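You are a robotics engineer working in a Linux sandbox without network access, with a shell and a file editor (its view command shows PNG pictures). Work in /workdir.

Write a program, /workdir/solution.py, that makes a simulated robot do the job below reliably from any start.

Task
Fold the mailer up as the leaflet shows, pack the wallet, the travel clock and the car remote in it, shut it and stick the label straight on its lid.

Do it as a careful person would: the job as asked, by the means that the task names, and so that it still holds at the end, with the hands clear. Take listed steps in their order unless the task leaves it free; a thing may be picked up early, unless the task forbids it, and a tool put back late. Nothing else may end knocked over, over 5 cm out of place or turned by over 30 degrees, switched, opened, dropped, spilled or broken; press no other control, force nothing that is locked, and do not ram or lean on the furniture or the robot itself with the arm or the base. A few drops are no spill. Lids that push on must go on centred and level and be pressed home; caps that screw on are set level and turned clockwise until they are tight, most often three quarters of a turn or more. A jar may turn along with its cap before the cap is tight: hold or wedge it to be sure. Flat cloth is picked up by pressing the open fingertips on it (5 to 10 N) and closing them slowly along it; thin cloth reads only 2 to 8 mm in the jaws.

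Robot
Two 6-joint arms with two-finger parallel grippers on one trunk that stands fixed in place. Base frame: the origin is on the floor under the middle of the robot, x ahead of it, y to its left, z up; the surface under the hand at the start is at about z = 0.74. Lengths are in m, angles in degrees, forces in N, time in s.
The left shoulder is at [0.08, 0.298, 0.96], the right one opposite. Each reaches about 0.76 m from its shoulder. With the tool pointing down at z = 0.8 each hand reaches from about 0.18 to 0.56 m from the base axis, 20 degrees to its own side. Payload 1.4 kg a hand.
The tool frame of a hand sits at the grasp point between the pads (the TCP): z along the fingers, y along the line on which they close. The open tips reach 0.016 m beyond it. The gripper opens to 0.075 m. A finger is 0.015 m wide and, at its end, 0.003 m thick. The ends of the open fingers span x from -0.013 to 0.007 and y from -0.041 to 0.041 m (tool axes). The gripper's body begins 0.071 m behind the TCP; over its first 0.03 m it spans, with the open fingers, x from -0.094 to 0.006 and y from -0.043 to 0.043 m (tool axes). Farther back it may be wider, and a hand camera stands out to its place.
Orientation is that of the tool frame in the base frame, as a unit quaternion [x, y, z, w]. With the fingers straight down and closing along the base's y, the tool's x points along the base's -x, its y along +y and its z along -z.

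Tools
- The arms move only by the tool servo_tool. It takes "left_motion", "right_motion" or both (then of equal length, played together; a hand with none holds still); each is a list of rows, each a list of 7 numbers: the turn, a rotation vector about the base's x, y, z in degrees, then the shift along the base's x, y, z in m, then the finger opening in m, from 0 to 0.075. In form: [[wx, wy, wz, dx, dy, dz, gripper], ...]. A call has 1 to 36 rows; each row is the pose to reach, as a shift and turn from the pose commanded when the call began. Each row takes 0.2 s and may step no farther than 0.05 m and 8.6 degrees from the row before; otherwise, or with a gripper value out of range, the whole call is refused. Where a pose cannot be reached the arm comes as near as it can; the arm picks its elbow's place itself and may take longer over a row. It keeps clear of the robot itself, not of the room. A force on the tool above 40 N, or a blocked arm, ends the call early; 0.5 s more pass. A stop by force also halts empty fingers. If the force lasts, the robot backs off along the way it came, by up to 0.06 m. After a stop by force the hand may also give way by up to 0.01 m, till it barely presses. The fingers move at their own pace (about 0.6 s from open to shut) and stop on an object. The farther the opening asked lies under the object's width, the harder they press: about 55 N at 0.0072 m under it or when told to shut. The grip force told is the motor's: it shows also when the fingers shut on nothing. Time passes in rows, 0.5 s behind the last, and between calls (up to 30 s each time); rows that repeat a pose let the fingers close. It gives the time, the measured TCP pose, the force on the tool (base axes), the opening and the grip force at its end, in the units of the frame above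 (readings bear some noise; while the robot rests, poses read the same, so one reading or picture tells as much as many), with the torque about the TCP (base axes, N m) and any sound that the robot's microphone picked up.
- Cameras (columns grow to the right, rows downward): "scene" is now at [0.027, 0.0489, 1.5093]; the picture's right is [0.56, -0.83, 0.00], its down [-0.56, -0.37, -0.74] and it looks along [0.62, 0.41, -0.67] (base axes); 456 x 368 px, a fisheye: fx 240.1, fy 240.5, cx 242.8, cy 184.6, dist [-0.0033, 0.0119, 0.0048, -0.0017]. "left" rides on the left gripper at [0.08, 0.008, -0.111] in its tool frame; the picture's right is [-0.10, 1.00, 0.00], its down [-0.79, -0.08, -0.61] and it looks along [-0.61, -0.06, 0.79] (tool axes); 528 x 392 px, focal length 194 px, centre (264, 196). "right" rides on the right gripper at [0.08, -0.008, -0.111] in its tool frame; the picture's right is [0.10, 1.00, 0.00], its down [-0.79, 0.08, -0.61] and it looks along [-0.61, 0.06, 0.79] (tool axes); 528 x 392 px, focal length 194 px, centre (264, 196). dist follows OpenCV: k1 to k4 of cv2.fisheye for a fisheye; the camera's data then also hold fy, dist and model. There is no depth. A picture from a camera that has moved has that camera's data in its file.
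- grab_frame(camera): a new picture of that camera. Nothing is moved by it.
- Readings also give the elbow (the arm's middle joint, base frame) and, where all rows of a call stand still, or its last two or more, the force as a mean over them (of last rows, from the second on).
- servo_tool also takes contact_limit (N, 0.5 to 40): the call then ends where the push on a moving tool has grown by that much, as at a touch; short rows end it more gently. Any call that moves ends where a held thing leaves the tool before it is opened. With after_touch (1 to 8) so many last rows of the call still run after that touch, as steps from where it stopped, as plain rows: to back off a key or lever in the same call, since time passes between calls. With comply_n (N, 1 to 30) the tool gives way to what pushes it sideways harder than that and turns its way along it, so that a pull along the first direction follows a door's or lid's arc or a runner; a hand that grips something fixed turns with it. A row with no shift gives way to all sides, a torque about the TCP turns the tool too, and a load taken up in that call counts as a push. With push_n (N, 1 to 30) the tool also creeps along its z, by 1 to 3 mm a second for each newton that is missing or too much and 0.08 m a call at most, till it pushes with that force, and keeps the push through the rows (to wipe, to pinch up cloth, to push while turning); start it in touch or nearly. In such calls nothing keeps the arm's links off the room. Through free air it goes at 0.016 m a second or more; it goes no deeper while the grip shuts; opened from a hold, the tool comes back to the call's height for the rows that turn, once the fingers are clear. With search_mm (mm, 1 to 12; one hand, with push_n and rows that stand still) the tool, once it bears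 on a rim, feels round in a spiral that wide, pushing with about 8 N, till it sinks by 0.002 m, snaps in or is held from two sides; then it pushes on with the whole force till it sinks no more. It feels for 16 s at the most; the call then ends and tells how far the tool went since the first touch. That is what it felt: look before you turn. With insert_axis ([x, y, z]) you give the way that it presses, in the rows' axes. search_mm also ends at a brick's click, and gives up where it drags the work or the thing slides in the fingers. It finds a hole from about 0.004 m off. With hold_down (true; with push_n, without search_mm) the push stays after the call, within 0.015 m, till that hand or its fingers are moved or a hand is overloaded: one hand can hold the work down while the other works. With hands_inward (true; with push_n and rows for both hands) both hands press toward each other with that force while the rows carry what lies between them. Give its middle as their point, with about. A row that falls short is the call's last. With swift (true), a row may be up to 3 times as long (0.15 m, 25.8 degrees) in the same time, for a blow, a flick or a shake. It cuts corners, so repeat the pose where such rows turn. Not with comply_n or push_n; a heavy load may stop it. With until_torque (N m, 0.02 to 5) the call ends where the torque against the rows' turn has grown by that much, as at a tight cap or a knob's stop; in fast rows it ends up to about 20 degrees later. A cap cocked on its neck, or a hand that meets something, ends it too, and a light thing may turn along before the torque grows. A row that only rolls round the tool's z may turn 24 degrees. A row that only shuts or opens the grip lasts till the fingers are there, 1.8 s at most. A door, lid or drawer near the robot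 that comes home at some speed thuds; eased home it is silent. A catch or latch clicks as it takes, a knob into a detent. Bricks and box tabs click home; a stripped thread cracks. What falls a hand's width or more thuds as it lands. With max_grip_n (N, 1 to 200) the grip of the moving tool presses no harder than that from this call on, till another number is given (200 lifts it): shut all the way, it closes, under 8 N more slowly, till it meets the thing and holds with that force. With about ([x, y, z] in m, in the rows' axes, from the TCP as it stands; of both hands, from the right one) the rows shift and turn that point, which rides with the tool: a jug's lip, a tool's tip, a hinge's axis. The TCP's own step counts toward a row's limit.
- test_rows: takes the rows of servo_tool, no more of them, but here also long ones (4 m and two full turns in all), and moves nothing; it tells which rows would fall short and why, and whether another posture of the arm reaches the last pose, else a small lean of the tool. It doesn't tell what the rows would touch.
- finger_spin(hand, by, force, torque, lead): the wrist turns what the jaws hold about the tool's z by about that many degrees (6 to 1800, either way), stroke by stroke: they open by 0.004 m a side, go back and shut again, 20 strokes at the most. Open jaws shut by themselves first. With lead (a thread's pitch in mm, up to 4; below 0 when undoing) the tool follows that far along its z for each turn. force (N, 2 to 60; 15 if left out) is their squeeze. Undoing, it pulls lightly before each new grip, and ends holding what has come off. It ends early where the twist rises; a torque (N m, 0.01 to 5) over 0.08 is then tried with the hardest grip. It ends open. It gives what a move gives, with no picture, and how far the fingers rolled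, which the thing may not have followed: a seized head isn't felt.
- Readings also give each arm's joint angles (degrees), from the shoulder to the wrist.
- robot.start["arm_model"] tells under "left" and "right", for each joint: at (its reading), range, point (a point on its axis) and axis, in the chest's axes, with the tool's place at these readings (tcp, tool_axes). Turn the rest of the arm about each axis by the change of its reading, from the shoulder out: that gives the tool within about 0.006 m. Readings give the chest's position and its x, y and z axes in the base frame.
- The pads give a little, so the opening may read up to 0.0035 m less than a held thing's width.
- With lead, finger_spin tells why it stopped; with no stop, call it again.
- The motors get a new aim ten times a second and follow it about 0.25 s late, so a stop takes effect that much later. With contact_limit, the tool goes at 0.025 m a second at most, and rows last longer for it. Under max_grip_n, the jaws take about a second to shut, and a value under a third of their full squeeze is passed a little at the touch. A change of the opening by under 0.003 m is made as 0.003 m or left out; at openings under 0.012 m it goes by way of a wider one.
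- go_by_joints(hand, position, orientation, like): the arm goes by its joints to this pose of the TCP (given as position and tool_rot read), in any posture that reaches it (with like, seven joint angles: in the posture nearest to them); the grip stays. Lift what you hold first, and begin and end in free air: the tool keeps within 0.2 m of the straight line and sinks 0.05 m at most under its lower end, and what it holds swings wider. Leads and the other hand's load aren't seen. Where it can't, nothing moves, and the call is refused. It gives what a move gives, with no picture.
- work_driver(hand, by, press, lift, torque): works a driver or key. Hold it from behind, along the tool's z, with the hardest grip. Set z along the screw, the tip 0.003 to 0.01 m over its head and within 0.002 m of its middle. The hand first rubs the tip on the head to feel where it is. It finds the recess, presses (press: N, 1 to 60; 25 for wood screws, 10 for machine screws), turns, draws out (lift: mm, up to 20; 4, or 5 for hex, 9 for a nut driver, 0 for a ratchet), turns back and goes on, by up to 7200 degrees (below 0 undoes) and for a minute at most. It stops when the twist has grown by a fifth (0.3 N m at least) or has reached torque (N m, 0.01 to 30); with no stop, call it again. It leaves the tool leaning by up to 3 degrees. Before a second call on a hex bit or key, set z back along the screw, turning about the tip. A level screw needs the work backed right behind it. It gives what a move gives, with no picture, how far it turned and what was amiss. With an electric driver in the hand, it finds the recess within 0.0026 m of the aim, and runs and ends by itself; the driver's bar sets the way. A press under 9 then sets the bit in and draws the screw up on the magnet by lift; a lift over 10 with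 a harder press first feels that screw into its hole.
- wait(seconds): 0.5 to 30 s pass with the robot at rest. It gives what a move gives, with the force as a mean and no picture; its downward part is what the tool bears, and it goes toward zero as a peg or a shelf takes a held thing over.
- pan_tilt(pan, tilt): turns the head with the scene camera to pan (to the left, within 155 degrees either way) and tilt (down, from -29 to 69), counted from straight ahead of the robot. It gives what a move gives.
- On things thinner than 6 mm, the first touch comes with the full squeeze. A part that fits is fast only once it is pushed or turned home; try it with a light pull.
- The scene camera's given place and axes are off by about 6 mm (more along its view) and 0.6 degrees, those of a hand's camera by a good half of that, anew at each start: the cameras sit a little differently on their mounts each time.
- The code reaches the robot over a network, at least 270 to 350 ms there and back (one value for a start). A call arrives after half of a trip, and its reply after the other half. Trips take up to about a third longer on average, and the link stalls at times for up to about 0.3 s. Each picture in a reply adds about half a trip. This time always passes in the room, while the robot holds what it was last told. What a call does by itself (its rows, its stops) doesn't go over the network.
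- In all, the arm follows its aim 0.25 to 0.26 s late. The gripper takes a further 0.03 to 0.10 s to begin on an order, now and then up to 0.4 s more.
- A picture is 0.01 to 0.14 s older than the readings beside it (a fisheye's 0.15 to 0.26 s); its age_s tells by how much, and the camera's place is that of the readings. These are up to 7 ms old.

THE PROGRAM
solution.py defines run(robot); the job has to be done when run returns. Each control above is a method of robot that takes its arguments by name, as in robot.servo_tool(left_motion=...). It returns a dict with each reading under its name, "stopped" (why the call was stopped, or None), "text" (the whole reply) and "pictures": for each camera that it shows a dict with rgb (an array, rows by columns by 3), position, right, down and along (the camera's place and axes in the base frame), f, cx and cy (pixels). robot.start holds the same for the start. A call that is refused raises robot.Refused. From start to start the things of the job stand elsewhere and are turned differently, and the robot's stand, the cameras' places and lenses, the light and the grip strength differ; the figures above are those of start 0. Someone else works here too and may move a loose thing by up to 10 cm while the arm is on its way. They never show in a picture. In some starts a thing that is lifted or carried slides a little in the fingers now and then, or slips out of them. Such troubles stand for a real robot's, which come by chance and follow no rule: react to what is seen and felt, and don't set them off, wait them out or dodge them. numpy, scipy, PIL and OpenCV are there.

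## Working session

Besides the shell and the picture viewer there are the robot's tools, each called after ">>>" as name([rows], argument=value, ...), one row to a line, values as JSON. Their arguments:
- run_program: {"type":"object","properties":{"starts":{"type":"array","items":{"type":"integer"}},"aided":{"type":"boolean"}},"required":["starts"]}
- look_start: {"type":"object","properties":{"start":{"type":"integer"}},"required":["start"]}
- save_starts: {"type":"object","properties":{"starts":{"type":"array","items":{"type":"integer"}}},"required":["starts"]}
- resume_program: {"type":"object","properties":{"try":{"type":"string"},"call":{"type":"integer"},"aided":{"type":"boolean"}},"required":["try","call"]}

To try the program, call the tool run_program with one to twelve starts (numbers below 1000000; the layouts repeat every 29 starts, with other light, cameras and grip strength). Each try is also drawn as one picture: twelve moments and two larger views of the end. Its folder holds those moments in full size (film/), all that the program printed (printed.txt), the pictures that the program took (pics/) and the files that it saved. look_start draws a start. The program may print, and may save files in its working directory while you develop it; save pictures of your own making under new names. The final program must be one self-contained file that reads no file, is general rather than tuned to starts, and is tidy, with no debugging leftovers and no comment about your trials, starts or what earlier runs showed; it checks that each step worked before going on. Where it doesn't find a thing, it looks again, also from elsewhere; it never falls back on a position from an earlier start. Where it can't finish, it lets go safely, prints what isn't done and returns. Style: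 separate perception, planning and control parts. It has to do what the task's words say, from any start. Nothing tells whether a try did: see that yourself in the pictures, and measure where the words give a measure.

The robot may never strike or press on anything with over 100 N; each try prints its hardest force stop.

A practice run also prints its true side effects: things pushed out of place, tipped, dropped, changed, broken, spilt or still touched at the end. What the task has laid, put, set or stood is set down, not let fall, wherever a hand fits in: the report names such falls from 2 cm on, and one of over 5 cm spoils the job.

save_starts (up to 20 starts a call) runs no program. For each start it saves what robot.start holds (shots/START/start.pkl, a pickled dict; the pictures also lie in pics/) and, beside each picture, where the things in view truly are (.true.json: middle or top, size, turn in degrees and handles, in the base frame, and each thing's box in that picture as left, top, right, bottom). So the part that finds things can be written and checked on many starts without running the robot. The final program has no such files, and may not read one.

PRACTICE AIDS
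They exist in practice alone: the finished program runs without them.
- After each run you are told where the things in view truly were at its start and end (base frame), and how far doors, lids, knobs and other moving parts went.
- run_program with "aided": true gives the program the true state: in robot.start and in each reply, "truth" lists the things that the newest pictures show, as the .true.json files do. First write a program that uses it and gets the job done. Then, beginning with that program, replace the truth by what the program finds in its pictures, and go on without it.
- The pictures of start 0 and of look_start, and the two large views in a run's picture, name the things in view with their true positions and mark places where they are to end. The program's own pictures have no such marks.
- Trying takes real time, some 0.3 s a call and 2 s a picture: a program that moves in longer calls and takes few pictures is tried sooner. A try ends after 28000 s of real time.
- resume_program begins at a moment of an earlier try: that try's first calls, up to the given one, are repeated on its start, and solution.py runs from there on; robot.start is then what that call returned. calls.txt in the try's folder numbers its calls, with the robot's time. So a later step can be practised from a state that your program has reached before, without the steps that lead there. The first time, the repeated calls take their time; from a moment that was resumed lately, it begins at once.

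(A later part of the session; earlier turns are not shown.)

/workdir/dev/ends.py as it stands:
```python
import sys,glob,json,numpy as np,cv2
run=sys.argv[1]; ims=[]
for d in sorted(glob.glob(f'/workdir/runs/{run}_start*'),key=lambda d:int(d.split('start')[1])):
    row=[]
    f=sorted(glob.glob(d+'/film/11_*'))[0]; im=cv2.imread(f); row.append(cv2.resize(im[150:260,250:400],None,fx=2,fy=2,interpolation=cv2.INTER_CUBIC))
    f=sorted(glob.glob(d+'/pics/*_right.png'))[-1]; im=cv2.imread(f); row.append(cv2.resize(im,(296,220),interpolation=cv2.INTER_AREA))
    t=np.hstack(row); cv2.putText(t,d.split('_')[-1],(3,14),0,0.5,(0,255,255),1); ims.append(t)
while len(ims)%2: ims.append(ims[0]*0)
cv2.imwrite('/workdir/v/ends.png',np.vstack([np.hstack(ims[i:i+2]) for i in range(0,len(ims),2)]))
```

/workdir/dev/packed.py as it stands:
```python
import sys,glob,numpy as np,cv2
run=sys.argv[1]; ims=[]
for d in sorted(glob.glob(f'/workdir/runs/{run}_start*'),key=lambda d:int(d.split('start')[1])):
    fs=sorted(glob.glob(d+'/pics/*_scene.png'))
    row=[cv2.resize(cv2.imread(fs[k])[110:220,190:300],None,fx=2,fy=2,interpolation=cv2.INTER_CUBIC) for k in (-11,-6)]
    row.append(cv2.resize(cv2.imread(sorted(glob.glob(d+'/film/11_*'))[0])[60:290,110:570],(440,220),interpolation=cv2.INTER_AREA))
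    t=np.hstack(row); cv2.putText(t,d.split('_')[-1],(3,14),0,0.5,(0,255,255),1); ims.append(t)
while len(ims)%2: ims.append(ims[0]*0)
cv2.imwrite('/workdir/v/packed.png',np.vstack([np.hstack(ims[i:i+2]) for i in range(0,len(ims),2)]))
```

View /workdir/v/packed.png

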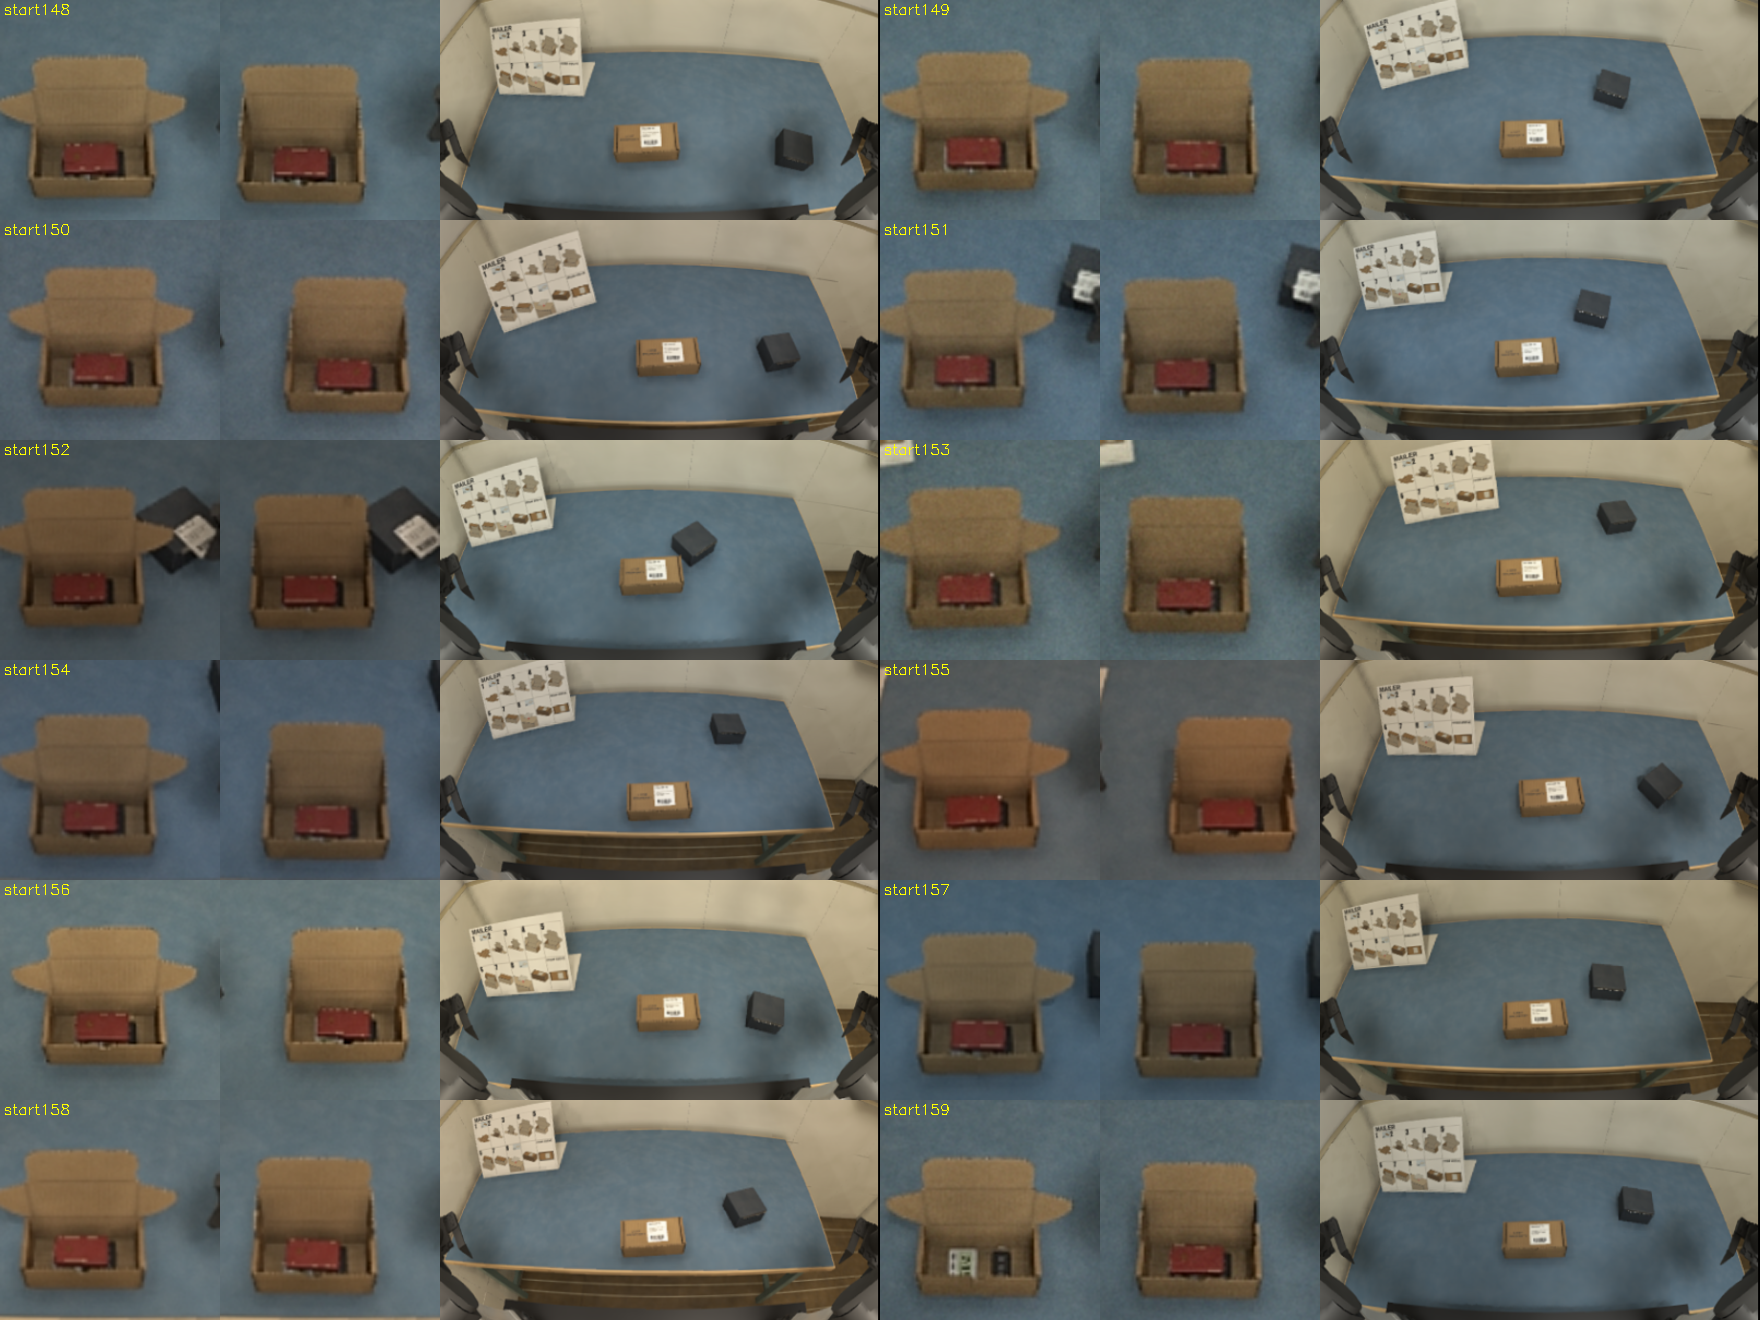

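View /workdir/v/ends.png

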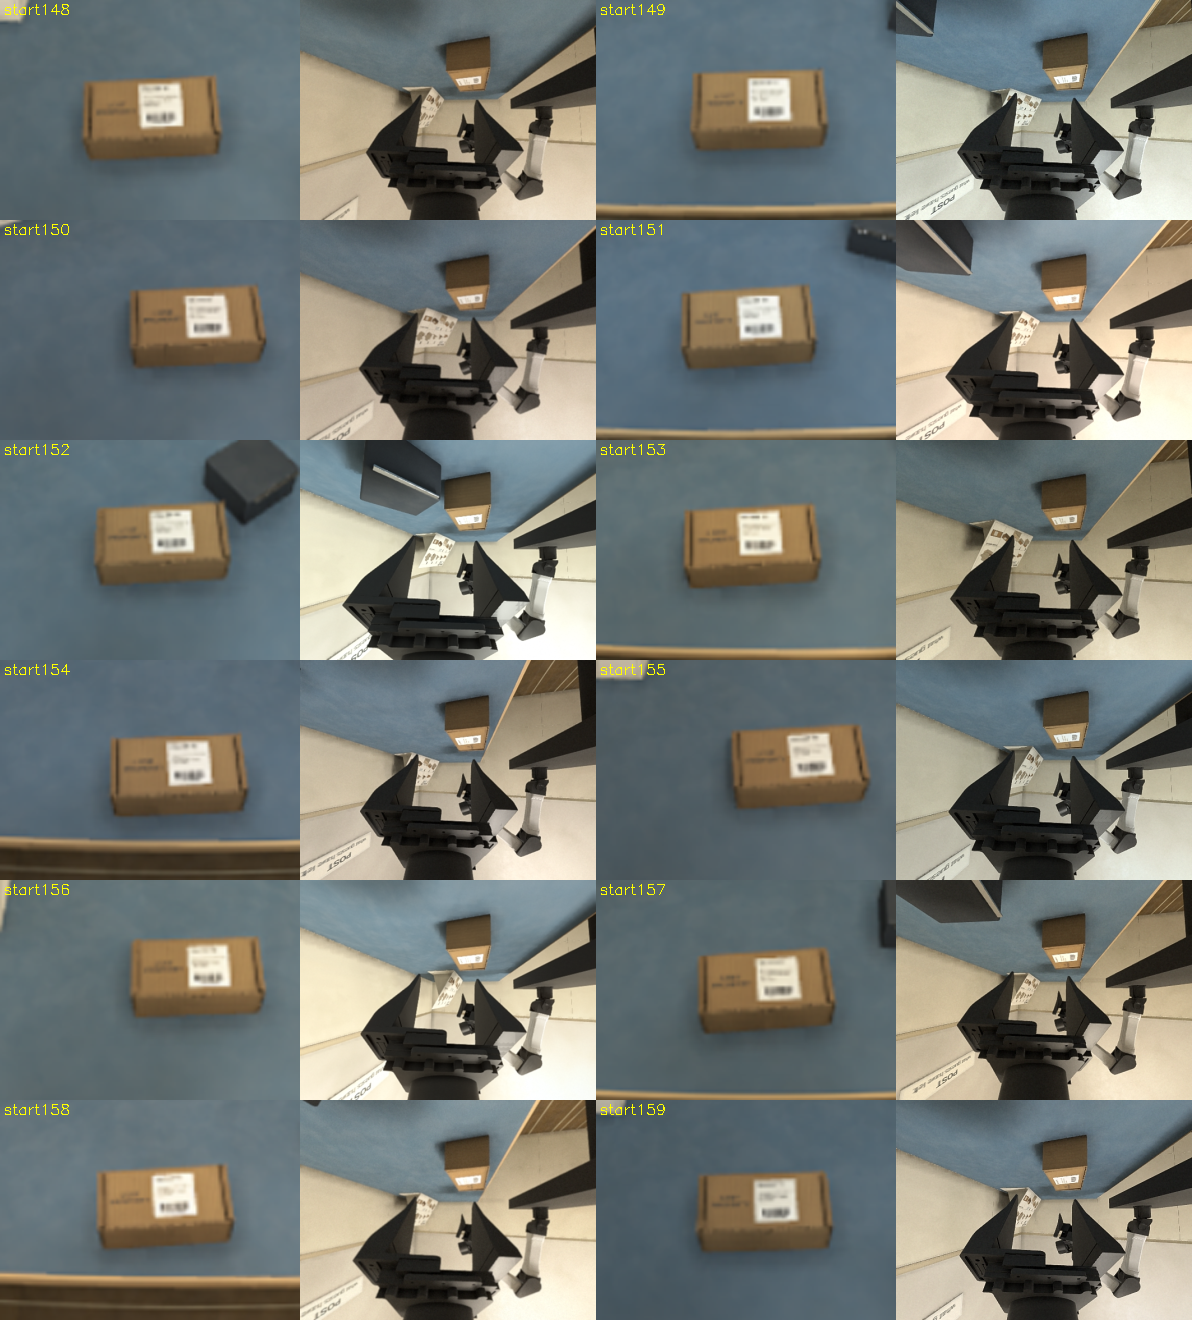

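```bash
cd /workdir; cmp solution.py final_v138.py && echo same; for s in 150 153; do grep -n -i "held thing\|left the tool" runs/138_start$s/calls.txt | cut -c1-260; ls runs/138_start$s | head; done; sed -n 1,3p runs/138_start150/calls.txt | cut -c1-200; cat dev/strip.py
```

```text
same
calls.txt
film
film.png
pics
printed.txt
solution.py
calls.txt
film
film.png
pics
printed.txt
solution.py
1 0.9 s go_by_joints
2 2.0 s go_by_joints
3 4.9 s servo_tool
import sys,glob,numpy as np,cv2
d=f'/workdir/runs/{sys.argv[1]}'; a,b=int(sys.argv[2]),int(sys.argv[3]); ims=[]
for f in sorted(glob.glob(d+'/pics/*_scene.png')):
    n=int(f.split('/')[-1][:3])
    if a<=n<=b:
        im=cv2.resize(cv2.imread(f)[70:230,110:380],None,fx=1.1,fy=1.1,interpolation=cv2.INTER_CUBIC); cv2.putText(im,str(n),(3,14),0,0.5,(0,255,255),1); ims.append(im)
while len(ims)%6: ims.append(ims[0]*0)
cv2.imwrite(sys.argv[4],np.vstack([np.hstack(ims[i:i+6]) for i in range(0,len(ims),6)]))
```

>>> run_program(starts=[161,162,163,164,165,166,167,168,169,170,171,172])

```text
start 161: the program ran to its end; ended at 1552 s after 531 calls; force stops 0; side effects: none; picture: runs/139_start161/film.png
truly, at the start (base frame, m): mailer middle [0.413, 0.092, 0.741], turned -86.0 degrees; wallet middle [0.632, 0.443, 0.748], turned 55.0 degrees; mailer inside top [0.417, 0.092, 0.743], turned -86.0 degrees; travel clock middle [0.524, 0.363, 0.748], turned -49.0 degrees; car remote middle [0.751, -0.089, 0.748], turned 118.0 degrees; label middle [0.551, -0.308, 0.815], turned -91.0 degrees; mailer left inner wall middle [0.398, 0.302, 0.741], turned to -0.0 degrees (shut 90.0, open 0.0); mailer left wall top middle [0.401, 0.264, 0.741], turned to -0.0 degrees (shut 90.0, open 0.0); mailer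 left front ear middle [0.322, 0.202, 0.741], turned to -0.0 degrees (shut 90.0, open 0.0); mailer left outer wall middle [0.403, 0.225, 0.741], turned to -0.0 degrees (shut 90.0, open 0.0); label feeder middle [0.599, -0.308, 0.777], turned -91.0 degrees; mailer right inner wall middle [0.427, -0.119, 0.741], turned to -0.0 degrees (shut 90.0, open 0.0)
truly, at the end (base frame, m): label middle [0.417, -0.027, 0.812], turned -88.0 degrees
truly, parts that move: mailer left inner wall turns from 90 (shut) to 0 (open) degrees: -0 at the start, -0 to 134.7 on the way, 90.2 at the end; mailer left wall top turns from 90 (shut) to 0 (open) degrees: -0 at the start, -0 to 89.6 on the way, 89.3 at the end; mailer left front ear turns from 90 (shut) to 0 (open) degrees: -0 at the start, -12.1 to 153 on the way, 89.4 at the end; mailer left outer wall turns from 90 (shut) to 0 (open) degrees: -0 at the start, -2.3 to 90.4 on the way, 89.6 at the end; mailer right inner wall turns from 90 (shut) to 0 (open) degrees: -0 at the start, -0 to 123 on the way, 89.5 at the end; mailer right outer wall turns from 90 (shut) to 0 (open) degrees: -0 at the start, -1.5 to 90.3 on the way, 89.6 at the end; mailer right back ear turns from 90 (shut) to 0 (open) degrees: 0 at the start, -5.4 to 155.8 on the way, 89.4 at the end; mailer right wall top turns from 90 (shut) to 0 (open) degrees: -0 at the start, -0.5 to 90.4 on the way, 89.9 at the end
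The mailer is packed and shut. Its label lies within 1 degrees of straight.

start 162: the program ran to its end; ended at 1473 s after 507 calls; force stops 0; side effects: none; picture: runs/139_start162/film.png
truly, at the start (base frame, m): mailer middle [0.296, 0.027, 0.741], turned -88.0 degrees; wallet middle [0.482, 0.279, 0.748], turned 39.0 degrees; mailer inside top [0.3, 0.028, 0.743], turned -88.0 degrees; travel clock middle [0.337, 0.454, 0.748], turned 133.0 degrees; car remote middle [0.379, -0.31, 0.748], turned -167.0 degrees; label middle [0.537, -0.186, 0.815], turned -105.0 degrees; mailer left back ear middle [0.374, 0.147, 0.741], turned to 0.0 degrees (shut 90.0, open 0.0); mailer right outer wall middle [0.301, -0.106, 0.741], turned to -0.0 degrees (shut 90.0, open 0.0); mailer right front ear middle [0.218, -0.092, 0.741], turned to -0.0 degrees (shut 90.0, open 0.0); mailer left outer wall middle [0.291, 0.161, 0.741], turned to -0.0 degrees (shut 90.0, open 0.0); mailer left wall top middle [0.289, 0.2, 0.741], turned to -0.0 degrees (shut 90.0, open 0.0); mailer right wall top middle [0.303, -0.145, 0.741], turned to -0.0 degrees (shut 90.0, open 0.0); mailer left inner wall middle [0.288, 0.238, 0.741], turned to -0.0 degrees (shut 90.0, open 0.0); mailer left lid wing middle [0.458, 0.147, 0.741], turned to 0.0 degrees (shut 90.0, open 0.0); mailer right back ear middle [0.383, -0.086, 0.741], turned to 0.0 degrees (shut 90.0, open 0.0); mailer front wall middle [0.212, 0.024, 0.741], turned to -0.0 degrees (shut 90.0, open 0.0)
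truly, at the end (base frame, m): label middle [0.424, 0.002, 0.812], turned -85.0 degrees
truly, parts that move: mailer left back ear turns from 90 (shut) to 0 (open) degrees: 0 at the start, -1.3 to 153.9 on the way, 89.4 at the end; mailer right outer wall turns from 90 (shut) to 0 (open) degrees: -0 at the start, -0.3 to 90.4 on the way, 89.6 at the end; mailer right front ear turns from 90 (shut) to 0 (open) degrees: -0 at the start, -10.2 to 155.4 on the way, 89.4 at the end; mailer left outer wall turns from 90 (shut) to 0 (open) degrees: -0 at the start, -0 to 90.4 on the way, 89.6 at the end; mailer left wall top turns from 90 (shut) to 0 (open) degrees: -0 at the start, -0 to 89.8 on the way, 89.5 at the end; mailer right wall top turns from 90 (shut) to 0 (open) degrees: -0 at the start, -0.4 to 90.1 on the way, 89.7 at the end; mailer left inner wall turns from 90 (shut) to 0 (open) degrees: -0 at the start, -0 to 134.3 on the way, 89.9 at the end; mailer left lid wing turns from 90 (shut) to 0 (open) degrees: 0 at the start, -0.4 to 157.8 on the way, 89.2 at the end
The mailer is packed and shut. Its label lies within 1 degrees of straight.

start 163: the program ran to its end; ended at 1488 s after 513 calls; force stops 0; side effects: none; picture: runs/139_start163/film.png
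truly, at the start (base frame, m): mailer middle [0.213, 0.166, 0.741], turned -82.0 degrees; wallet middle [0.336, 0.557, 0.748], turned -147.0 degrees; mailer inside top [0.217, 0.167, 0.743], turned -82.0 degrees; travel clock middle [0.358, 0.432, 0.748], turned 148.0 degrees; car remote middle [0.237, -0.195, 0.748], turned 115.0 degrees; label middle [0.378, -0.28, 0.815], turned -89.0 degrees; mailer right outer wall middle [0.232, 0.034, 0.741], turned to -0.0 degrees (shut 90.0, open 0.0); mailer right wall top middle [0.237, -0.005, 0.741], turned to -0.0 degrees (shut 90.0, open 0.0); mailer right back ear middle [0.312, 0.063, 0.741], turned to 0.0 degrees (shut 90.0, open 0.0); mailer right inner wall middle [0.243, -0.042, 0.741], turned to -0.0 degrees (shut 90.0, open 0.0); mailer right front ear middle [0.147, 0.039, 0.741], turned to -0.0 degrees (shut 90.0, open 0.0); mailer right lid wing middle [0.394, 0.078, 0.741], turned to 0.0 degrees (shut 90.0, open 0.0); mailer left lid wing middle [0.362, 0.302, 0.741], turned to 0.0 degrees (shut 90.0, open 0.0); mailer left back ear middle [0.279, 0.293, 0.741], turned to 0.0 degrees (shut 90.0, open 0.0); mailer left inner wall middle [0.183, 0.375, 0.741], turned to -0.0 degrees (shut 90.0, open 0.0); mailer left wall top middle [0.189, 0.338, 0.741], turned to -0.0 degrees (shut 90.0, open 0.0)
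truly, at the end (base frame, m): label middle [0.418, -0.028, 0.812], turned -87.0 degrees; label feeder middle [0.426, -0.28, 0.777], turned -89.0 degrees
truly, parts that move: mailer right outer wall turns from 90 (shut) to 0 (open) degrees: -0 at the start, -0.4 to 90.3 on the way, 89.6 at the end; mailer right wall top turns from 90 (shut) to 0 (open) degrees: -0 at the start, -0.8 to 90.4 on the way, 89.9 at the end; mailer right back ear turns from 90 (shut) to 0 (open) degrees: 0 at the start, -5.2 to 156.5 on the way, 89.4 at the end; mailer right inner wall turns from 90 (shut) to 0 (open) degrees: -0 at the start, -0 to 127.1 on the way, 89.5 at the end; mailer right front ear turns from 90 (shut) to 0 (open) degrees: -0 at the start, -14.2 to 155.1 on the way, 89.4 at the end; mailer right lid wing turns from 90 (shut) to 0 (open) degrees: 0 at the start, 0 to 154.3 on the way, 89.2 at the end; mailer left lid wing turns from 90 (shut) to 0 (open) degrees: 0 at the start, -0.6 to 157.3 on the way, 89.2 at the end; mailer left back ear turns from 90 (shut) to 0 (open) degrees: 0 at the start, -1.3 to 148.5 on the way, 89.4 at the end
The mailer is packed and shut. Its label lies within 1 degrees of straight.

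start 164: the program ran to its end; ended at 1462 s after 494 calls; force stops 0; side effects: none; picture: runs/139_start164/film.png
truly, at the start (base frame, m): mailer middle [0.383, 0.046, 0.741], turned -81.0 degrees; wallet middle [0.546, 0.337, 0.748], turned -153.0 degrees; mailer inside top [0.387, 0.047, 0.743], turned -81.0 degrees; travel clock middle [0.509, 0.454, 0.748], turned 123.0 degrees; car remote middle [0.536, -0.138, 0.748], turned -5.0 degrees; label middle [0.394, -0.334, 0.815], turned -87.0 degrees; mailer right front ear middle [0.319, -0.082, 0.741], turned to -0.0 degrees (shut 90.0, open 0.0); mailer front wall middle [0.3, 0.033, 0.741], turned to 0.0 degrees (shut 90.0, open 0.0); mailer right outer wall middle [0.404, -0.086, 0.741], turned to -0.0 degrees (shut 90.0, open 0.0); mailer right wall top middle [0.41, -0.125, 0.741], turned to -0.0 degrees (shut 90.0, open 0.0); mailer right inner wall middle [0.415, -0.162, 0.741], turned to -0.0 degrees (shut 90.0, open 0.0); mailer right back ear middle [0.483, -0.056, 0.741], turned to 0.0 degrees (shut 90.0, open 0.0); mailer left inner wall middle [0.351, 0.255, 0.741], turned to -0.0 degrees (shut 90.0, open 0.0); mailer left front ear middle [0.284, 0.149, 0.741], turned to -0.0 degrees (shut 90.0, open 0.0); mailer back wall middle [0.467, 0.059, 0.741], turned to -0.0 degrees (shut 90.0, open 0.0); label feeder middle [0.442, -0.331, 0.777], turned -87.0 degrees
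truly, at the end (base frame, m): label middle [0.419, 0.016, 0.812], turned -86.0 degrees; label feeder middle [0.442, -0.331, 0.777], turned -87.0 degrees
truly, parts that move: mailer right front ear turns from 90 (shut) to 0 (open) degrees: -0 at the start, -12.6 to 153 on the way, 89.4 at the end; mailer front wall turns from 90 (shut) to 0 (open) degrees: 0 at the start, 0 to 142.5 on the way, 89.3 at the end; mailer right outer wall turns from 90 (shut) to 0 (open) degrees: -0 at the start, -0.5 to 90.3 on the way, 89.6 at the end; mailer right wall top turns from 90 (shut) to 0 (open) degrees: -0 at the start, -0.5 to 90.2 on the way, 89.7 at the end; mailer right inner wall turns from 90 (shut) to 0 (open) degrees: -0 at the start, -0 to 128.3 on the way, 89.7 at the end; mailer right back ear turns from 90 (shut) to 0 (open) degrees: 0 at the start, -6 to 158.1 on the way, 89.4 at the end; mailer left inner wall turns from 90 (shut) to 0 (open) degrees: -0 at the start, -0 to 133.3 on the way, 88.9 at the end; mailer left front ear turns from 90 (shut) to 0 (open) degrees: -0 at the start, -12.6 to 142.4 on the way, 89.4 at the end
The mailer is packed and shut. Its label lies within 1 degrees of straight.

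start 165: the program ran to its end; ended at 1539 s after 511 calls; force stops 0; side effects: none; picture: runs/139_start165/film.png
truly, at the start (base frame, m): mailer middle [0.433, 0.172, 0.741], turned -84.0 degrees; wallet middle [0.554, 0.394, 0.748], turned -3.0 degrees; mailer inside top [0.437, 0.172, 0.743], turned -84.0 degrees; travel clock middle [0.628, 0.58, 0.748], turned -27.0 degrees; car remote middle [0.375, -0.128, 0.748], turned -120.0 degrees; label middle [0.564, -0.142, 0.815], turned -106.0 degrees; mailer right front ear middle [0.362, 0.048, 0.741], turned to -0.0 degrees (shut 90.0, open 0.0); mailer right wall top middle [0.45, 0.0, 0.741], turned to -0.0 degrees (shut 90.0, open 0.0); mailer right outer wall middle [0.446, 0.039, 0.741], turned to -0.0 degrees (shut 90.0, open 0.0); mailer right inner wall middle [0.454, -0.038, 0.741], turned to -0.0 degrees (shut 90.0, open 0.0); mailer front wall middle [0.349, 0.163, 0.741], turned to 0.0 degrees (shut 90.0, open 0.0); mailer right back ear middle [0.527, 0.064, 0.741], turned to 0.0 degrees (shut 90.0, open 0.0); mailer left inner wall middle [0.411, 0.382, 0.741], turned to -0.0 degrees (shut 90.0, open 0.0); mailer left front ear middle [0.338, 0.279, 0.741], turned to -0.0 degrees (shut 90.0, open 0.0); mailer left wall top middle [0.415, 0.344, 0.741], turned to -0.0 degrees (shut 90.0, open 0.0); mailer back wall middle [0.517, 0.181, 0.741], turned to -0.0 degrees (shut 90.0, open 0.0)
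truly, at the end (base frame, m): label middle [0.422, -0.002, 0.812], turned -86.0 degrees
truly, parts that move: mailer right front ear turns from 90 (shut) to 0 (open) degrees: -0 at the start, -11.4 to 155.1 on the way, 89.4 at the end; mailer right wall top turns from 90 (shut) to 0 (open) degrees: -0 at the start, -0.6 to 90.2 on the way, 89.8 at the end; mailer right outer wall turns from 90 (shut) to 0 (open) degrees: -0 at the start, -0.4 to 90.3 on the way, 89.6 at the end; mailer right inner wall turns from 90 (shut) to 0 (open) degrees: -0 at the start, -0 to 126.6 on the way, 89.6 at the end; mailer front wall turns from 90 (shut) to 0 (open) degrees: 0 at the start, 0 to 142 on the way, 89.3 at the end; mailer right back ear turns from 90 (shut) to 0 (open) degrees: 0 at the start, -5.3 to 154.7 on the way, 89.4 at the end; mailer left inner wall turns from 90 (shut) to 0 (open) degrees: -0 at the start, -0 to 133.6 on the way, 90.3 at the end; mailer left front ear turns from 90 (shut) to 0 (open) degrees: -0 at the start, -11.4 to 139.4 on the way, 89.4 at the end
The mailer is packed and shut. Its label lies within 1 degrees of straight.

start 166: the program ran to its end; ended at 1387 s after 486 calls; force stops 0; side effects: none; picture: runs/139_start166/film.png
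truly, at the start (base frame, m): mailer middle [0.467, 0.098, 0.741], turned -88.0 degrees; wallet middle [0.315, 0.351, 0.748], turned 119.0 degrees; mailer inside top [0.471, 0.098, 0.743], turned -88.0 degrees; travel clock middle [0.507, 0.482, 0.748], turned 170.0 degrees; car remote middle [0.388, -0.239, 0.748], turned 50.0 degrees; label middle [0.574, -0.328, 0.815], turned -94.0 degrees; mailer left front ear middle [0.38, 0.212, 0.741], turned to -0.0 degrees (shut 90.0, open 0.0); mailer left outer wall middle [0.462, 0.232, 0.741], turned to -0.0 degrees (shut 90.0, open 0.0); mailer left wall top middle [0.46, 0.271, 0.741], turned to -0.0 degrees (shut 90.0, open 0.0); mailer left inner wall middle [0.459, 0.309, 0.741], turned to -0.0 degrees (shut 90.0, open 0.0); mailer right front ear middle [0.388, -0.021, 0.741], turned to -0.0 degrees (shut 90.0, open 0.0); mailer front wall middle [0.382, 0.095, 0.741], turned to 0.0 degrees (shut 90.0, open 0.0); mailer left back ear middle [0.545, 0.218, 0.741], turned to 0.0 degrees (shut 90.0, open 0.0); mailer right outer wall middle [0.471, -0.036, 0.741], turned to -0.0 degrees (shut 90.0, open 0.0); mailer right wall top middle [0.473, -0.074, 0.741], turned to -0.0 degrees (shut 90.0, open 0.0); mailer right inner wall middle [0.474, -0.112, 0.741], turned to -0.0 degrees (shut 90.0, open 0.0)
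truly, at the end (base frame, m): label middle [0.412, -0.043, 0.812], turned -87.0 degrees
truly, parts that move: mailer left front ear turns from 90 (shut) to 0 (open) degrees: -0 at the start, -13.9 to 139.8 on the way, 89.4 at the end; mailer left outer wall turns from 90 (shut) to 0 (open) degrees: -0 at the start, -1.7 to 90.4 on the way, 89.6 at the end; mailer left wall top turns from 90 (shut) to 0 (open) degrees: -0 at the start, -0 to 89.6 on the way, 89.3 at the end; mailer left inner wall turns from 90 (shut) to 0 (open) degrees: -0 at the start, -0 to 133.9 on the way, 90.2 at the end; mailer right front ear turns from 90 (shut) to 0 (open) degrees: -0 at the start, -13.9 to 155.3 on the way, 89.4 at the end; mailer front wall turns from 90 (shut) to 0 (open) degrees: 0 at the start, 0 to 143.1 on the way, 89.3 at the end; mailer left back ear turns from 90 (shut) to 0 (open) degrees: 0 at the start, -1.3 to 150.9 on the way, 89.4 at the end; mailer right outer wall turns from 90 (shut) to 0 (open) degrees: -0 at the start, -0.8 to 90.3 on the way, 89.6 at the end
The mailer is packed and shut. Its label lies within 1 degrees of straight.

start 167: the program ran to its end; ended at 1444 s after 494 calls; force stops 0; side effects: none; picture: runs/139_start167/film.png
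truly, at the start (base frame, m): mailer middle [0.434, 0.084, 0.741], turned -119.0 degrees; wallet middle [0.286, 0.39, 0.748], turned 62.0 degrees; mailer inside top [0.438, 0.082, 0.743], turned -119.0 degrees; travel clock middle [0.415, 0.42, 0.748], turned 62.0 degrees; car remote middle [0.271, -0.224, 0.748], turned 132.0 degrees; label middle [0.571, -0.322, 0.815], turned -54.0 degrees; mailer right inner wall middle [0.331, -0.1, 0.741], turned to -0.0 degrees (shut 90.0, open 0.0); mailer right wall top middle [0.35, -0.067, 0.741], turned to -0.0 degrees (shut 90.0, open 0.0); mailer right outer wall middle [0.369, -0.033, 0.741], turned to -0.0 degrees (shut 90.0, open 0.0); mailer right front ear middle [0.305, 0.023, 0.741], turned to -0.0 degrees (shut 90.0, open 0.0); mailer right back ear middle [0.45, -0.058, 0.741], turned to 0.0 degrees (shut 90.0, open 0.0); mailer left front ear middle [0.419, 0.226, 0.741], turned to -0.0 degrees (shut 90.0, open 0.0); mailer front wall middle [0.361, 0.125, 0.741], turned to 0.0 degrees (shut 90.0, open 0.0); mailer right lid wing middle [0.524, -0.096, 0.741], turned to 0.0 degrees (shut 90.0, open 0.0); mailer back wall middle [0.508, 0.043, 0.741], turned to -0.0 degrees (shut 90.0, open 0.0); mailer left outer wall middle [0.5, 0.201, 0.741], turned to -0.0 degrees (shut 90.0, open 0.0)
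truly, at the end (base frame, m): label middle [0.426, -0.041, 0.812], turned -86.0 degrees
truly, parts that move: mailer right inner wall turns from 90 (shut) to 0 (open) degrees: -0 at the start, -0 to 129.1 on the way, 89.7 at the end; mailer right wall top turns from 90 (shut) to 0 (open) degrees: -0 at the start, -0.7 to 90.2 on the way, 89.8 at the end; mailer right outer wall turns from 90 (shut) to 0 (open) degrees: -0 at the start, -1 to 90.4 on the way, 89.6 at the end; mailer right front ear turns from 90 (shut) to 0 (open) degrees: -0 at the start, -12.9 to 155.9 on the way, 89.4 at the end; mailer right back ear turns from 90 (shut) to 0 (open) degrees: 0 at the start, -6.3 to 155.4 on the way, 89.4 at the end; mailer left front ear turns from 90 (shut) to 0 (open) degrees: -0 at the start, -12.9 to 162 on the way, 89.4 at the end; mailer front wall turns from 90 (shut) to 0 (open) degrees: 0 at the start, 0 to 142.7 on the way, 89.3 at the end; mailer right lid wing turns from 90 (shut) to 0 (open) degrees: 0 at the start, 0 to 155.9 on the way, 89.2 at the end
The mailer is packed and shut. Its label lies within 1 degrees of straight.

start 168: the program ran to its end; ended at 1403 s after 488 calls; force stops 0; side effects: none; picture: runs/139_start168/film.png
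truly, at the start (base frame, m): mailer middle [0.382, 0.198, 0.741], turned -90.0 degrees; wallet middle [0.332, 0.569, 0.748], turned 2.0 degrees; mailer inside top [0.386, 0.198, 0.743], turned -90.0 degrees; travel clock middle [0.485, 0.479, 0.748], turned 43.0 degrees; car remote middle [0.245, -0.163, 0.748], turned 33.0 degrees; label middle [0.469, -0.274, 0.815], turned -67.0 degrees; mailer right front ear middle [0.299, 0.082, 0.741], turned to -0.0 degrees (shut 90.0, open 0.0); mailer right wall top middle [0.382, 0.026, 0.741], turned to -0.0 degrees (shut 90.0, open 0.0); mailer right inner wall middle [0.382, -0.012, 0.741], turned to -0.0 degrees (shut 90.0, open 0.0); mailer right outer wall middle [0.382, 0.064, 0.741], turned to -0.0 degrees (shut 90.0, open 0.0); mailer front wall middle [0.298, 0.199, 0.741], turned to 0.0 degrees (shut 90.0, open 0.0); mailer right back ear middle [0.465, 0.082, 0.741], turned to 0.0 degrees (shut 90.0, open 0.0); mailer left front ear middle [0.3, 0.315, 0.741], turned to -0.0 degrees (shut 90.0, open 0.0); mailer left wall top middle [0.383, 0.371, 0.741], turned to -0.0 degrees (shut 90.0, open 0.0); mailer left outer wall middle [0.383, 0.332, 0.741], turned to -0.0 degrees (shut 90.0, open 0.0); mailer left inner wall middle [0.383, 0.409, 0.741], turned to -0.0 degrees (shut 90.0, open 0.0)
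truly, at the end (base frame, m): label middle [0.425, 0.018, 0.812], turned -87.0 degrees
truly, parts that move: mailer right front ear turns from 90 (shut) to 0 (open) degrees: -0 at the start, -10.2 to 155.7 on the way, 89.4 at the end; mailer right wall top turns from 90 (shut) to 0 (open) degrees: -0 at the start, -0.5 to 90.2 on the way, 89.7 at the end; mailer right inner wall turns from 90 (shut) to 0 (open) degrees: -0 at the start, -0 to 129.3 on the way, 89.7 at the end; mailer right outer wall turns from 90 (shut) to 0 (open) degrees: -0 at the start, -0.6 to 90.3 on the way, 89.6 at the end; mailer front wall turns from 90 (shut) to 0 (open) degrees: 0 at the start, 0 to 141.4 on the way, 89.3 at the end; mailer right back ear turns from 90 (shut) to 0 (open) degrees: 0 at the start, -5.4 to 156.7 on the way, 89.4 at the end; mailer left front ear turns from 90 (shut) to 0 (open) degrees: -0 at the start, -10.2 to 142.1 on the way, 89.4 at the end; mailer left wall top turns from 90 (shut) to 0 (open) degrees: -0 at the start, -0 to 89.9 on the way, 89.6 at the end
The mailer is packed and shut. Its label lies within 1 degrees of straight.

start 169: the program ran to its end; ended at 1455 s after 498 calls; force stops 0; side effects: none; picture: runs/139_start169/film.png
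truly, at the start (base frame, m): mailer middle [0.374, 0.117, 0.741], turned -120.0 degrees; wallet middle [0.507, 0.495, 0.748], turned 130.0 degrees; mailer inside top [0.377, 0.115, 0.743], turned -120.0 degrees; car remote middle [0.569, -0.093, 0.751], turned 52.0 degrees; label middle [0.609, -0.213, 0.815], turned -125.0 degrees; mailer left front ear middle [0.361, 0.259, 0.742], turned to -0.0 degrees (shut 90.0, open 0.0); mailer front wall middle [0.301, 0.159, 0.741], turned to -0.0 degrees (shut 90.0, open 0.0); mailer left outer wall middle [0.441, 0.233, 0.741], turned to -0.0 degrees (shut 90.0, open 0.0); mailer left wall top middle [0.461, 0.266, 0.741], turned to -0.0 degrees (shut 90.0, open 0.0); mailer left inner wall middle [0.48, 0.299, 0.741], turned to -0.0 degrees (shut 90.0, open 0.0); mailer right front ear middle [0.243, 0.058, 0.741], turned to -0.0 degrees (shut 90.0, open 0.0); mailer left back ear middle [0.504, 0.176, 0.741], turned to 0.0 degrees (shut 90.0, open 0.0); mailer back wall middle [0.447, 0.074, 0.741], turned to -0.0 degrees (shut 90.0, open 0.0); mailer right outer wall middle [0.306, 0.001, 0.741], turned to 0.0 degrees (shut 90.0, open 0.0); mailer right back ear middle [0.386, -0.026, 0.741], turned to 0.0 degrees (shut 90.0, open 0.0); mailer right wall top middle [0.286, -0.032, 0.741], turned to -0.0 degrees (shut 90.0, open 0.0)
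truly, at the end (base frame, m): label middle [0.433, -0.003, 0.812], turned -88.0 degrees
truly, parts that move: mailer left front ear turns from 90 (shut) to 0 (open) degrees: -0 at the start, -12.9 to 137.1 on the way, 89.4 at the end; mailer front wall turns from 90 (shut) to 0 (open) degrees: -0 at the start, -0 to 142.6 on the way, 89.3 at the end; mailer left outer wall turns from 90 (shut) to 0 (open) degrees: -0 at the start, -0 to 90.4 on the way, 89.6 at the end; mailer left wall top turns from 90 (shut) to 0 (open) degrees: -0 at the start, -0 to 90 on the way, 89.8 at the end; mailer left inner wall turns from 90 (shut) to 0 (open) degrees: -0 at the start, -0 to 134.9 on the way, 89.7 at the end; mailer right front ear turns from 90 (shut) to 0 (open) degrees: -0 at the start, -12.9 to 153.1 on the way, 89.4 at the end; mailer left back ear turns from 90 (shut) to 0 (open) degrees: 0 at the start, -1.3 to 149.9 on the way, 89.4 at the end; mailer back wall turns from 90 (shut) to 0 (open) degrees: -0 at the start, -0 to 91.1 on the way, 91 at the end
The mailer is packed and shut. Its label lies within 2 degrees of straight.

start 170: the program ran to its end; ended at 1536 s after 524 calls; force stops 0; side effects: none; picture: runs/139_start170/film.png
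truly, at the start (base frame, m): mailer middle [0.497, 0.1, 0.741], turned -3.0 degrees; wallet middle [0.357, 0.412, 0.748], turned 67.0 degrees; mailer inside top [0.497, 0.104, 0.743], turned -3.0 degrees; travel clock middle [0.502, 0.56, 0.748], turned -80.0 degrees; car remote middle [0.456, -0.11, 0.748], turned 41.0 degrees; label middle [0.455, -0.386, 0.815], turned -92.0 degrees; mailer left lid wing middle [0.392, 0.272, 0.741], turned to 0.0 degrees (shut 90.0, open 0.0); mailer left back ear middle [0.384, 0.189, 0.741], turned to 0.0 degrees (shut 90.0, open 0.0); mailer lid middle [0.505, 0.268, 0.741], turned to -0.0 degrees (shut 90.0, open 0.0); mailer tuck flap middle [0.508, 0.347, 0.741], turned to -0.0 degrees (shut 90.0, open 0.0); mailer back wall middle [0.501, 0.185, 0.741], turned to -0.0 degrees (shut 90.0, open 0.0); mailer left outer wall middle [0.363, 0.107, 0.741], turned to -0.0 degrees (shut 90.0, open 0.0); mailer left wall top middle [0.324, 0.108, 0.741], turned to -0.0 degrees (shut 90.0, open 0.0); mailer left inner wall middle [0.286, 0.11, 0.741], turned to -0.0 degrees (shut 90.0, open 0.0); label feeder middle [0.503, -0.387, 0.777], turned -92.0 degrees; mailer right lid wing middle [0.617, 0.261, 0.741], turned to 0.0 degrees (shut 90.0, open 0.0)
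truly, at the end (base frame, m): label middle [0.412, -0.002, 0.812], turned -89.0 degrees; label feeder middle [0.503, -0.387, 0.777], turned -92.0 degrees
truly, parts that move: mailer left lid wing turns from 90 (shut) to 0 (open) degrees: 0 at the start, -0.7 to 154.8 on the way, 89.2 at the end; mailer left back ear turns from 90 (shut) to 0 (open) degrees: 0 at the start, -1.3 to 157 on the way, 89.4 at the end; mailer lid turns from 90 (shut) to 0 (open) degrees: -0 at the start, -2.1 to 91.5 on the way, 91.4 at the end; mailer tuck flap turns from 90 (shut) to 0 (open) degrees: -0 at the start, -0.8 to 146.2 on the way, 88.3 at the end; mailer back wall turns from 90 (shut) to 0 (open) degrees: -0 at the start, -0 to 91.1 on the way, 91.1 at the end; mailer left outer wall turns from 90 (shut) to 0 (open) degrees: -0 at the start, -0 to 90.4 on the way, 89.6 at the end; mailer left wall top turns from 90 (shut) to 0 (open) degrees: -0 at the start, -0 to 90.3 on the way, 90 at the end; mailer left inner wall turns from 90 (shut) to 0 (open) degrees: -0 at the start, -0 to 133.1 on the way, 89.4 at the end
Interrupted: stopped in row 8 (right hand): the held thing left the tool; the commanded pose is now the measured one.
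The mailer is packed and shut. Its label lies within 1 degrees of straight.

start 171: the program ran to its end; ended at 1519 s after 513 calls; force stops 0; side effects: none; picture: runs/139_start171/film.png
truly, at the start (base frame, m): mailer middle [0.457, 0.09, 0.741], turned -136.0 degrees; wallet middle [0.366, 0.34, 0.748], turned 91.0 degrees; mailer inside top [0.46, 0.087, 0.743], turned -136.0 degrees; travel clock middle [0.459, 0.412, 0.748], turned -40.0 degrees; car remote middle [0.384, -0.2, 0.748], turned -41.0 degrees; label middle [0.643, -0.36, 0.815], turned -70.0 degrees; mailer front wall middle [0.398, 0.15, 0.741], turned to 0.0 degrees (shut 90.0, open 0.0); mailer right front ear middle [0.316, 0.067, 0.741], turned to -0.0 degrees (shut 90.0, open 0.0); mailer right outer wall middle [0.362, -0.004, 0.741], turned to -0.0 degrees (shut 90.0, open 0.0); mailer left front ear middle [0.483, 0.23, 0.741], turned to -0.0 degrees (shut 90.0, open 0.0); mailer right wall top middle [0.334, -0.031, 0.741], turned to -0.0 degrees (shut 90.0, open 0.0); mailer right inner wall middle [0.307, -0.058, 0.741], turned to -0.0 degrees (shut 90.0, open 0.0); mailer left outer wall middle [0.553, 0.183, 0.741], turned to -0.0 degrees (shut 90.0, open 0.0); mailer right back ear middle [0.432, -0.051, 0.741], turned to 0.0 degrees (shut 90.0, open 0.0); mailer back wall middle [0.517, 0.029, 0.741], turned to -0.0 degrees (shut 90.0, open 0.0); mailer left wall top middle [0.581, 0.211, 0.741], turned to -0.0 degrees (shut 90.0, open 0.0)
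truly, at the end (base frame, m): label middle [0.42, -0.022, 0.812], turned -86.0 degrees
truly, parts that move: mailer front wall turns from 90 (shut) to 0 (open) degrees: 0 at the start, 0 to 142.6 on the way, 89.3 at the end; mailer right front ear turns from 90 (shut) to 0 (open) degrees: -0 at the start, -12.7 to 152.4 on the way, 89.4 at the end; mailer right outer wall turns from 90 (shut) to 0 (open) degrees: -0 at the start, -0.5 to 90.3 on the way, 89.6 at the end; mailer left front ear turns from 90 (shut) to 0 (open) degrees: -0 at the start, -12.7 to 136.5 on the way, 89.4 at the end; mailer right wall top turns from 90 (shut) to 0 (open) degrees: -0 at the start, -0.7 to 90.4 on the way, 90 at the end; mailer right inner wall turns from 90 (shut) to 0 (open) degrees: -0 at the start, -0 to 125.9 on the way, 89.4 at the end; mailer left outer wall turns from 90 (shut) to 0 (open) degrees: -0 at the start, -0.8 to 90.4 on the way, 89.6 at the end; mailer right back ear turns from 90 (shut) to 0 (open) degrees: 0 at the start, -5.1 to 155.6 on the way, 89.4 at the end
The mailer is packed and shut. Its label lies within 1 degrees of straight.

start 172: the program ran to its end; ended at 1492 s after 501 calls; force stops 0; side effects: none; picture: runs/139_start172/film.png
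truly, at the start (base frame, m): mailer middle [0.389, 0.134, 0.741], turned -117.0 degrees; wallet middle [0.441, 0.476, 0.748], turned -125.0 degrees; mailer inside top [0.392, 0.133, 0.743], turned -117.0 degrees; travel clock middle [0.578, 0.385, 0.748], turned -90.0 degrees; car remote middle [0.663, -0.064, 0.748], turned -139.0 degrees; label middle [0.583, -0.244, 0.815], turned -101.0 degrees; mailer front wall middle [0.313, 0.172, 0.741], turned to 0.0 degrees (shut 90.0, open 0.0); mailer left front ear middle [0.367, 0.276, 0.741], turned to -0.0 degrees (shut 90.0, open 0.0); mailer left outer wall middle [0.449, 0.254, 0.741], turned to -0.0 degrees (shut 90.0, open 0.0); mailer left wall top middle [0.466, 0.289, 0.741], turned to -0.0 degrees (shut 90.0, open 0.0); mailer right front ear middle [0.262, 0.067, 0.741], turned to -0.0 degrees (shut 90.0, open 0.0); mailer left inner wall middle [0.483, 0.323, 0.741], turned to -0.0 degrees (shut 90.0, open 0.0); mailer back wall middle [0.464, 0.096, 0.741], turned to -0.0 degrees (shut 90.0, open 0.0); mailer left back ear middle [0.515, 0.201, 0.741], turned to 0.0 degrees (shut 90.0, open 0.0); mailer right outer wall middle [0.329, 0.015, 0.741], turned to -0.0 degrees (shut 90.0, open 0.0); mailer right wall top middle [0.311, -0.02, 0.741], turned to -0.0 degrees (shut 90.0, open 0.0)
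truly, at the end (base frame, m): label middle [0.414, 0.012, 0.812], turned -87.0 degrees
truly, parts that move: mailer front wall turns from 90 (shut) to 0 (open) degrees: 0 at the start, 0 to 143.3 on the way, 89.3 at the end; mailer left front ear turns from 90 (shut) to 0 (open) degrees: -0 at the start, -14.2 to 138.1 on the way, 89.4 at the end; mailer left outer wall turns from 90 (shut) to 0 (open) degrees: -0 at the start, -1.8 to 90.5 on the way, 89.6 at the end; mailer left wall top turns from 90 (shut) to 0 (open) degrees: -0 at the start, -0 to 90.5 on the way, 90.2 at the end; mailer right front ear turns from 90 (shut) to 0 (open) degrees: -0 at the start, -14.2 to 155.6 on the way, 89.4 at the end; mailer left inner wall turns from 90 (shut) to 0 (open) degrees: -0 at the start, -0 to 128.9 on the way, 89.2 at the end; mailer back wall turns from 90 (shut) to 0 (open) degrees: -0 at the start, -0 to 91.1 on the way, 91.1 at the end; mailer left back ear turns from 90 (shut) to 0 (open) degrees: 0 at the start, -1.4 to 155.4 on the way, 89.4 at the end
The mailer is packed and shut. Its label lies within 1 degrees of straight.
```

```bash
cd /workdir; python dev/packed.py 139; python dev/ends.py 139
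```

```text
(no output)
```

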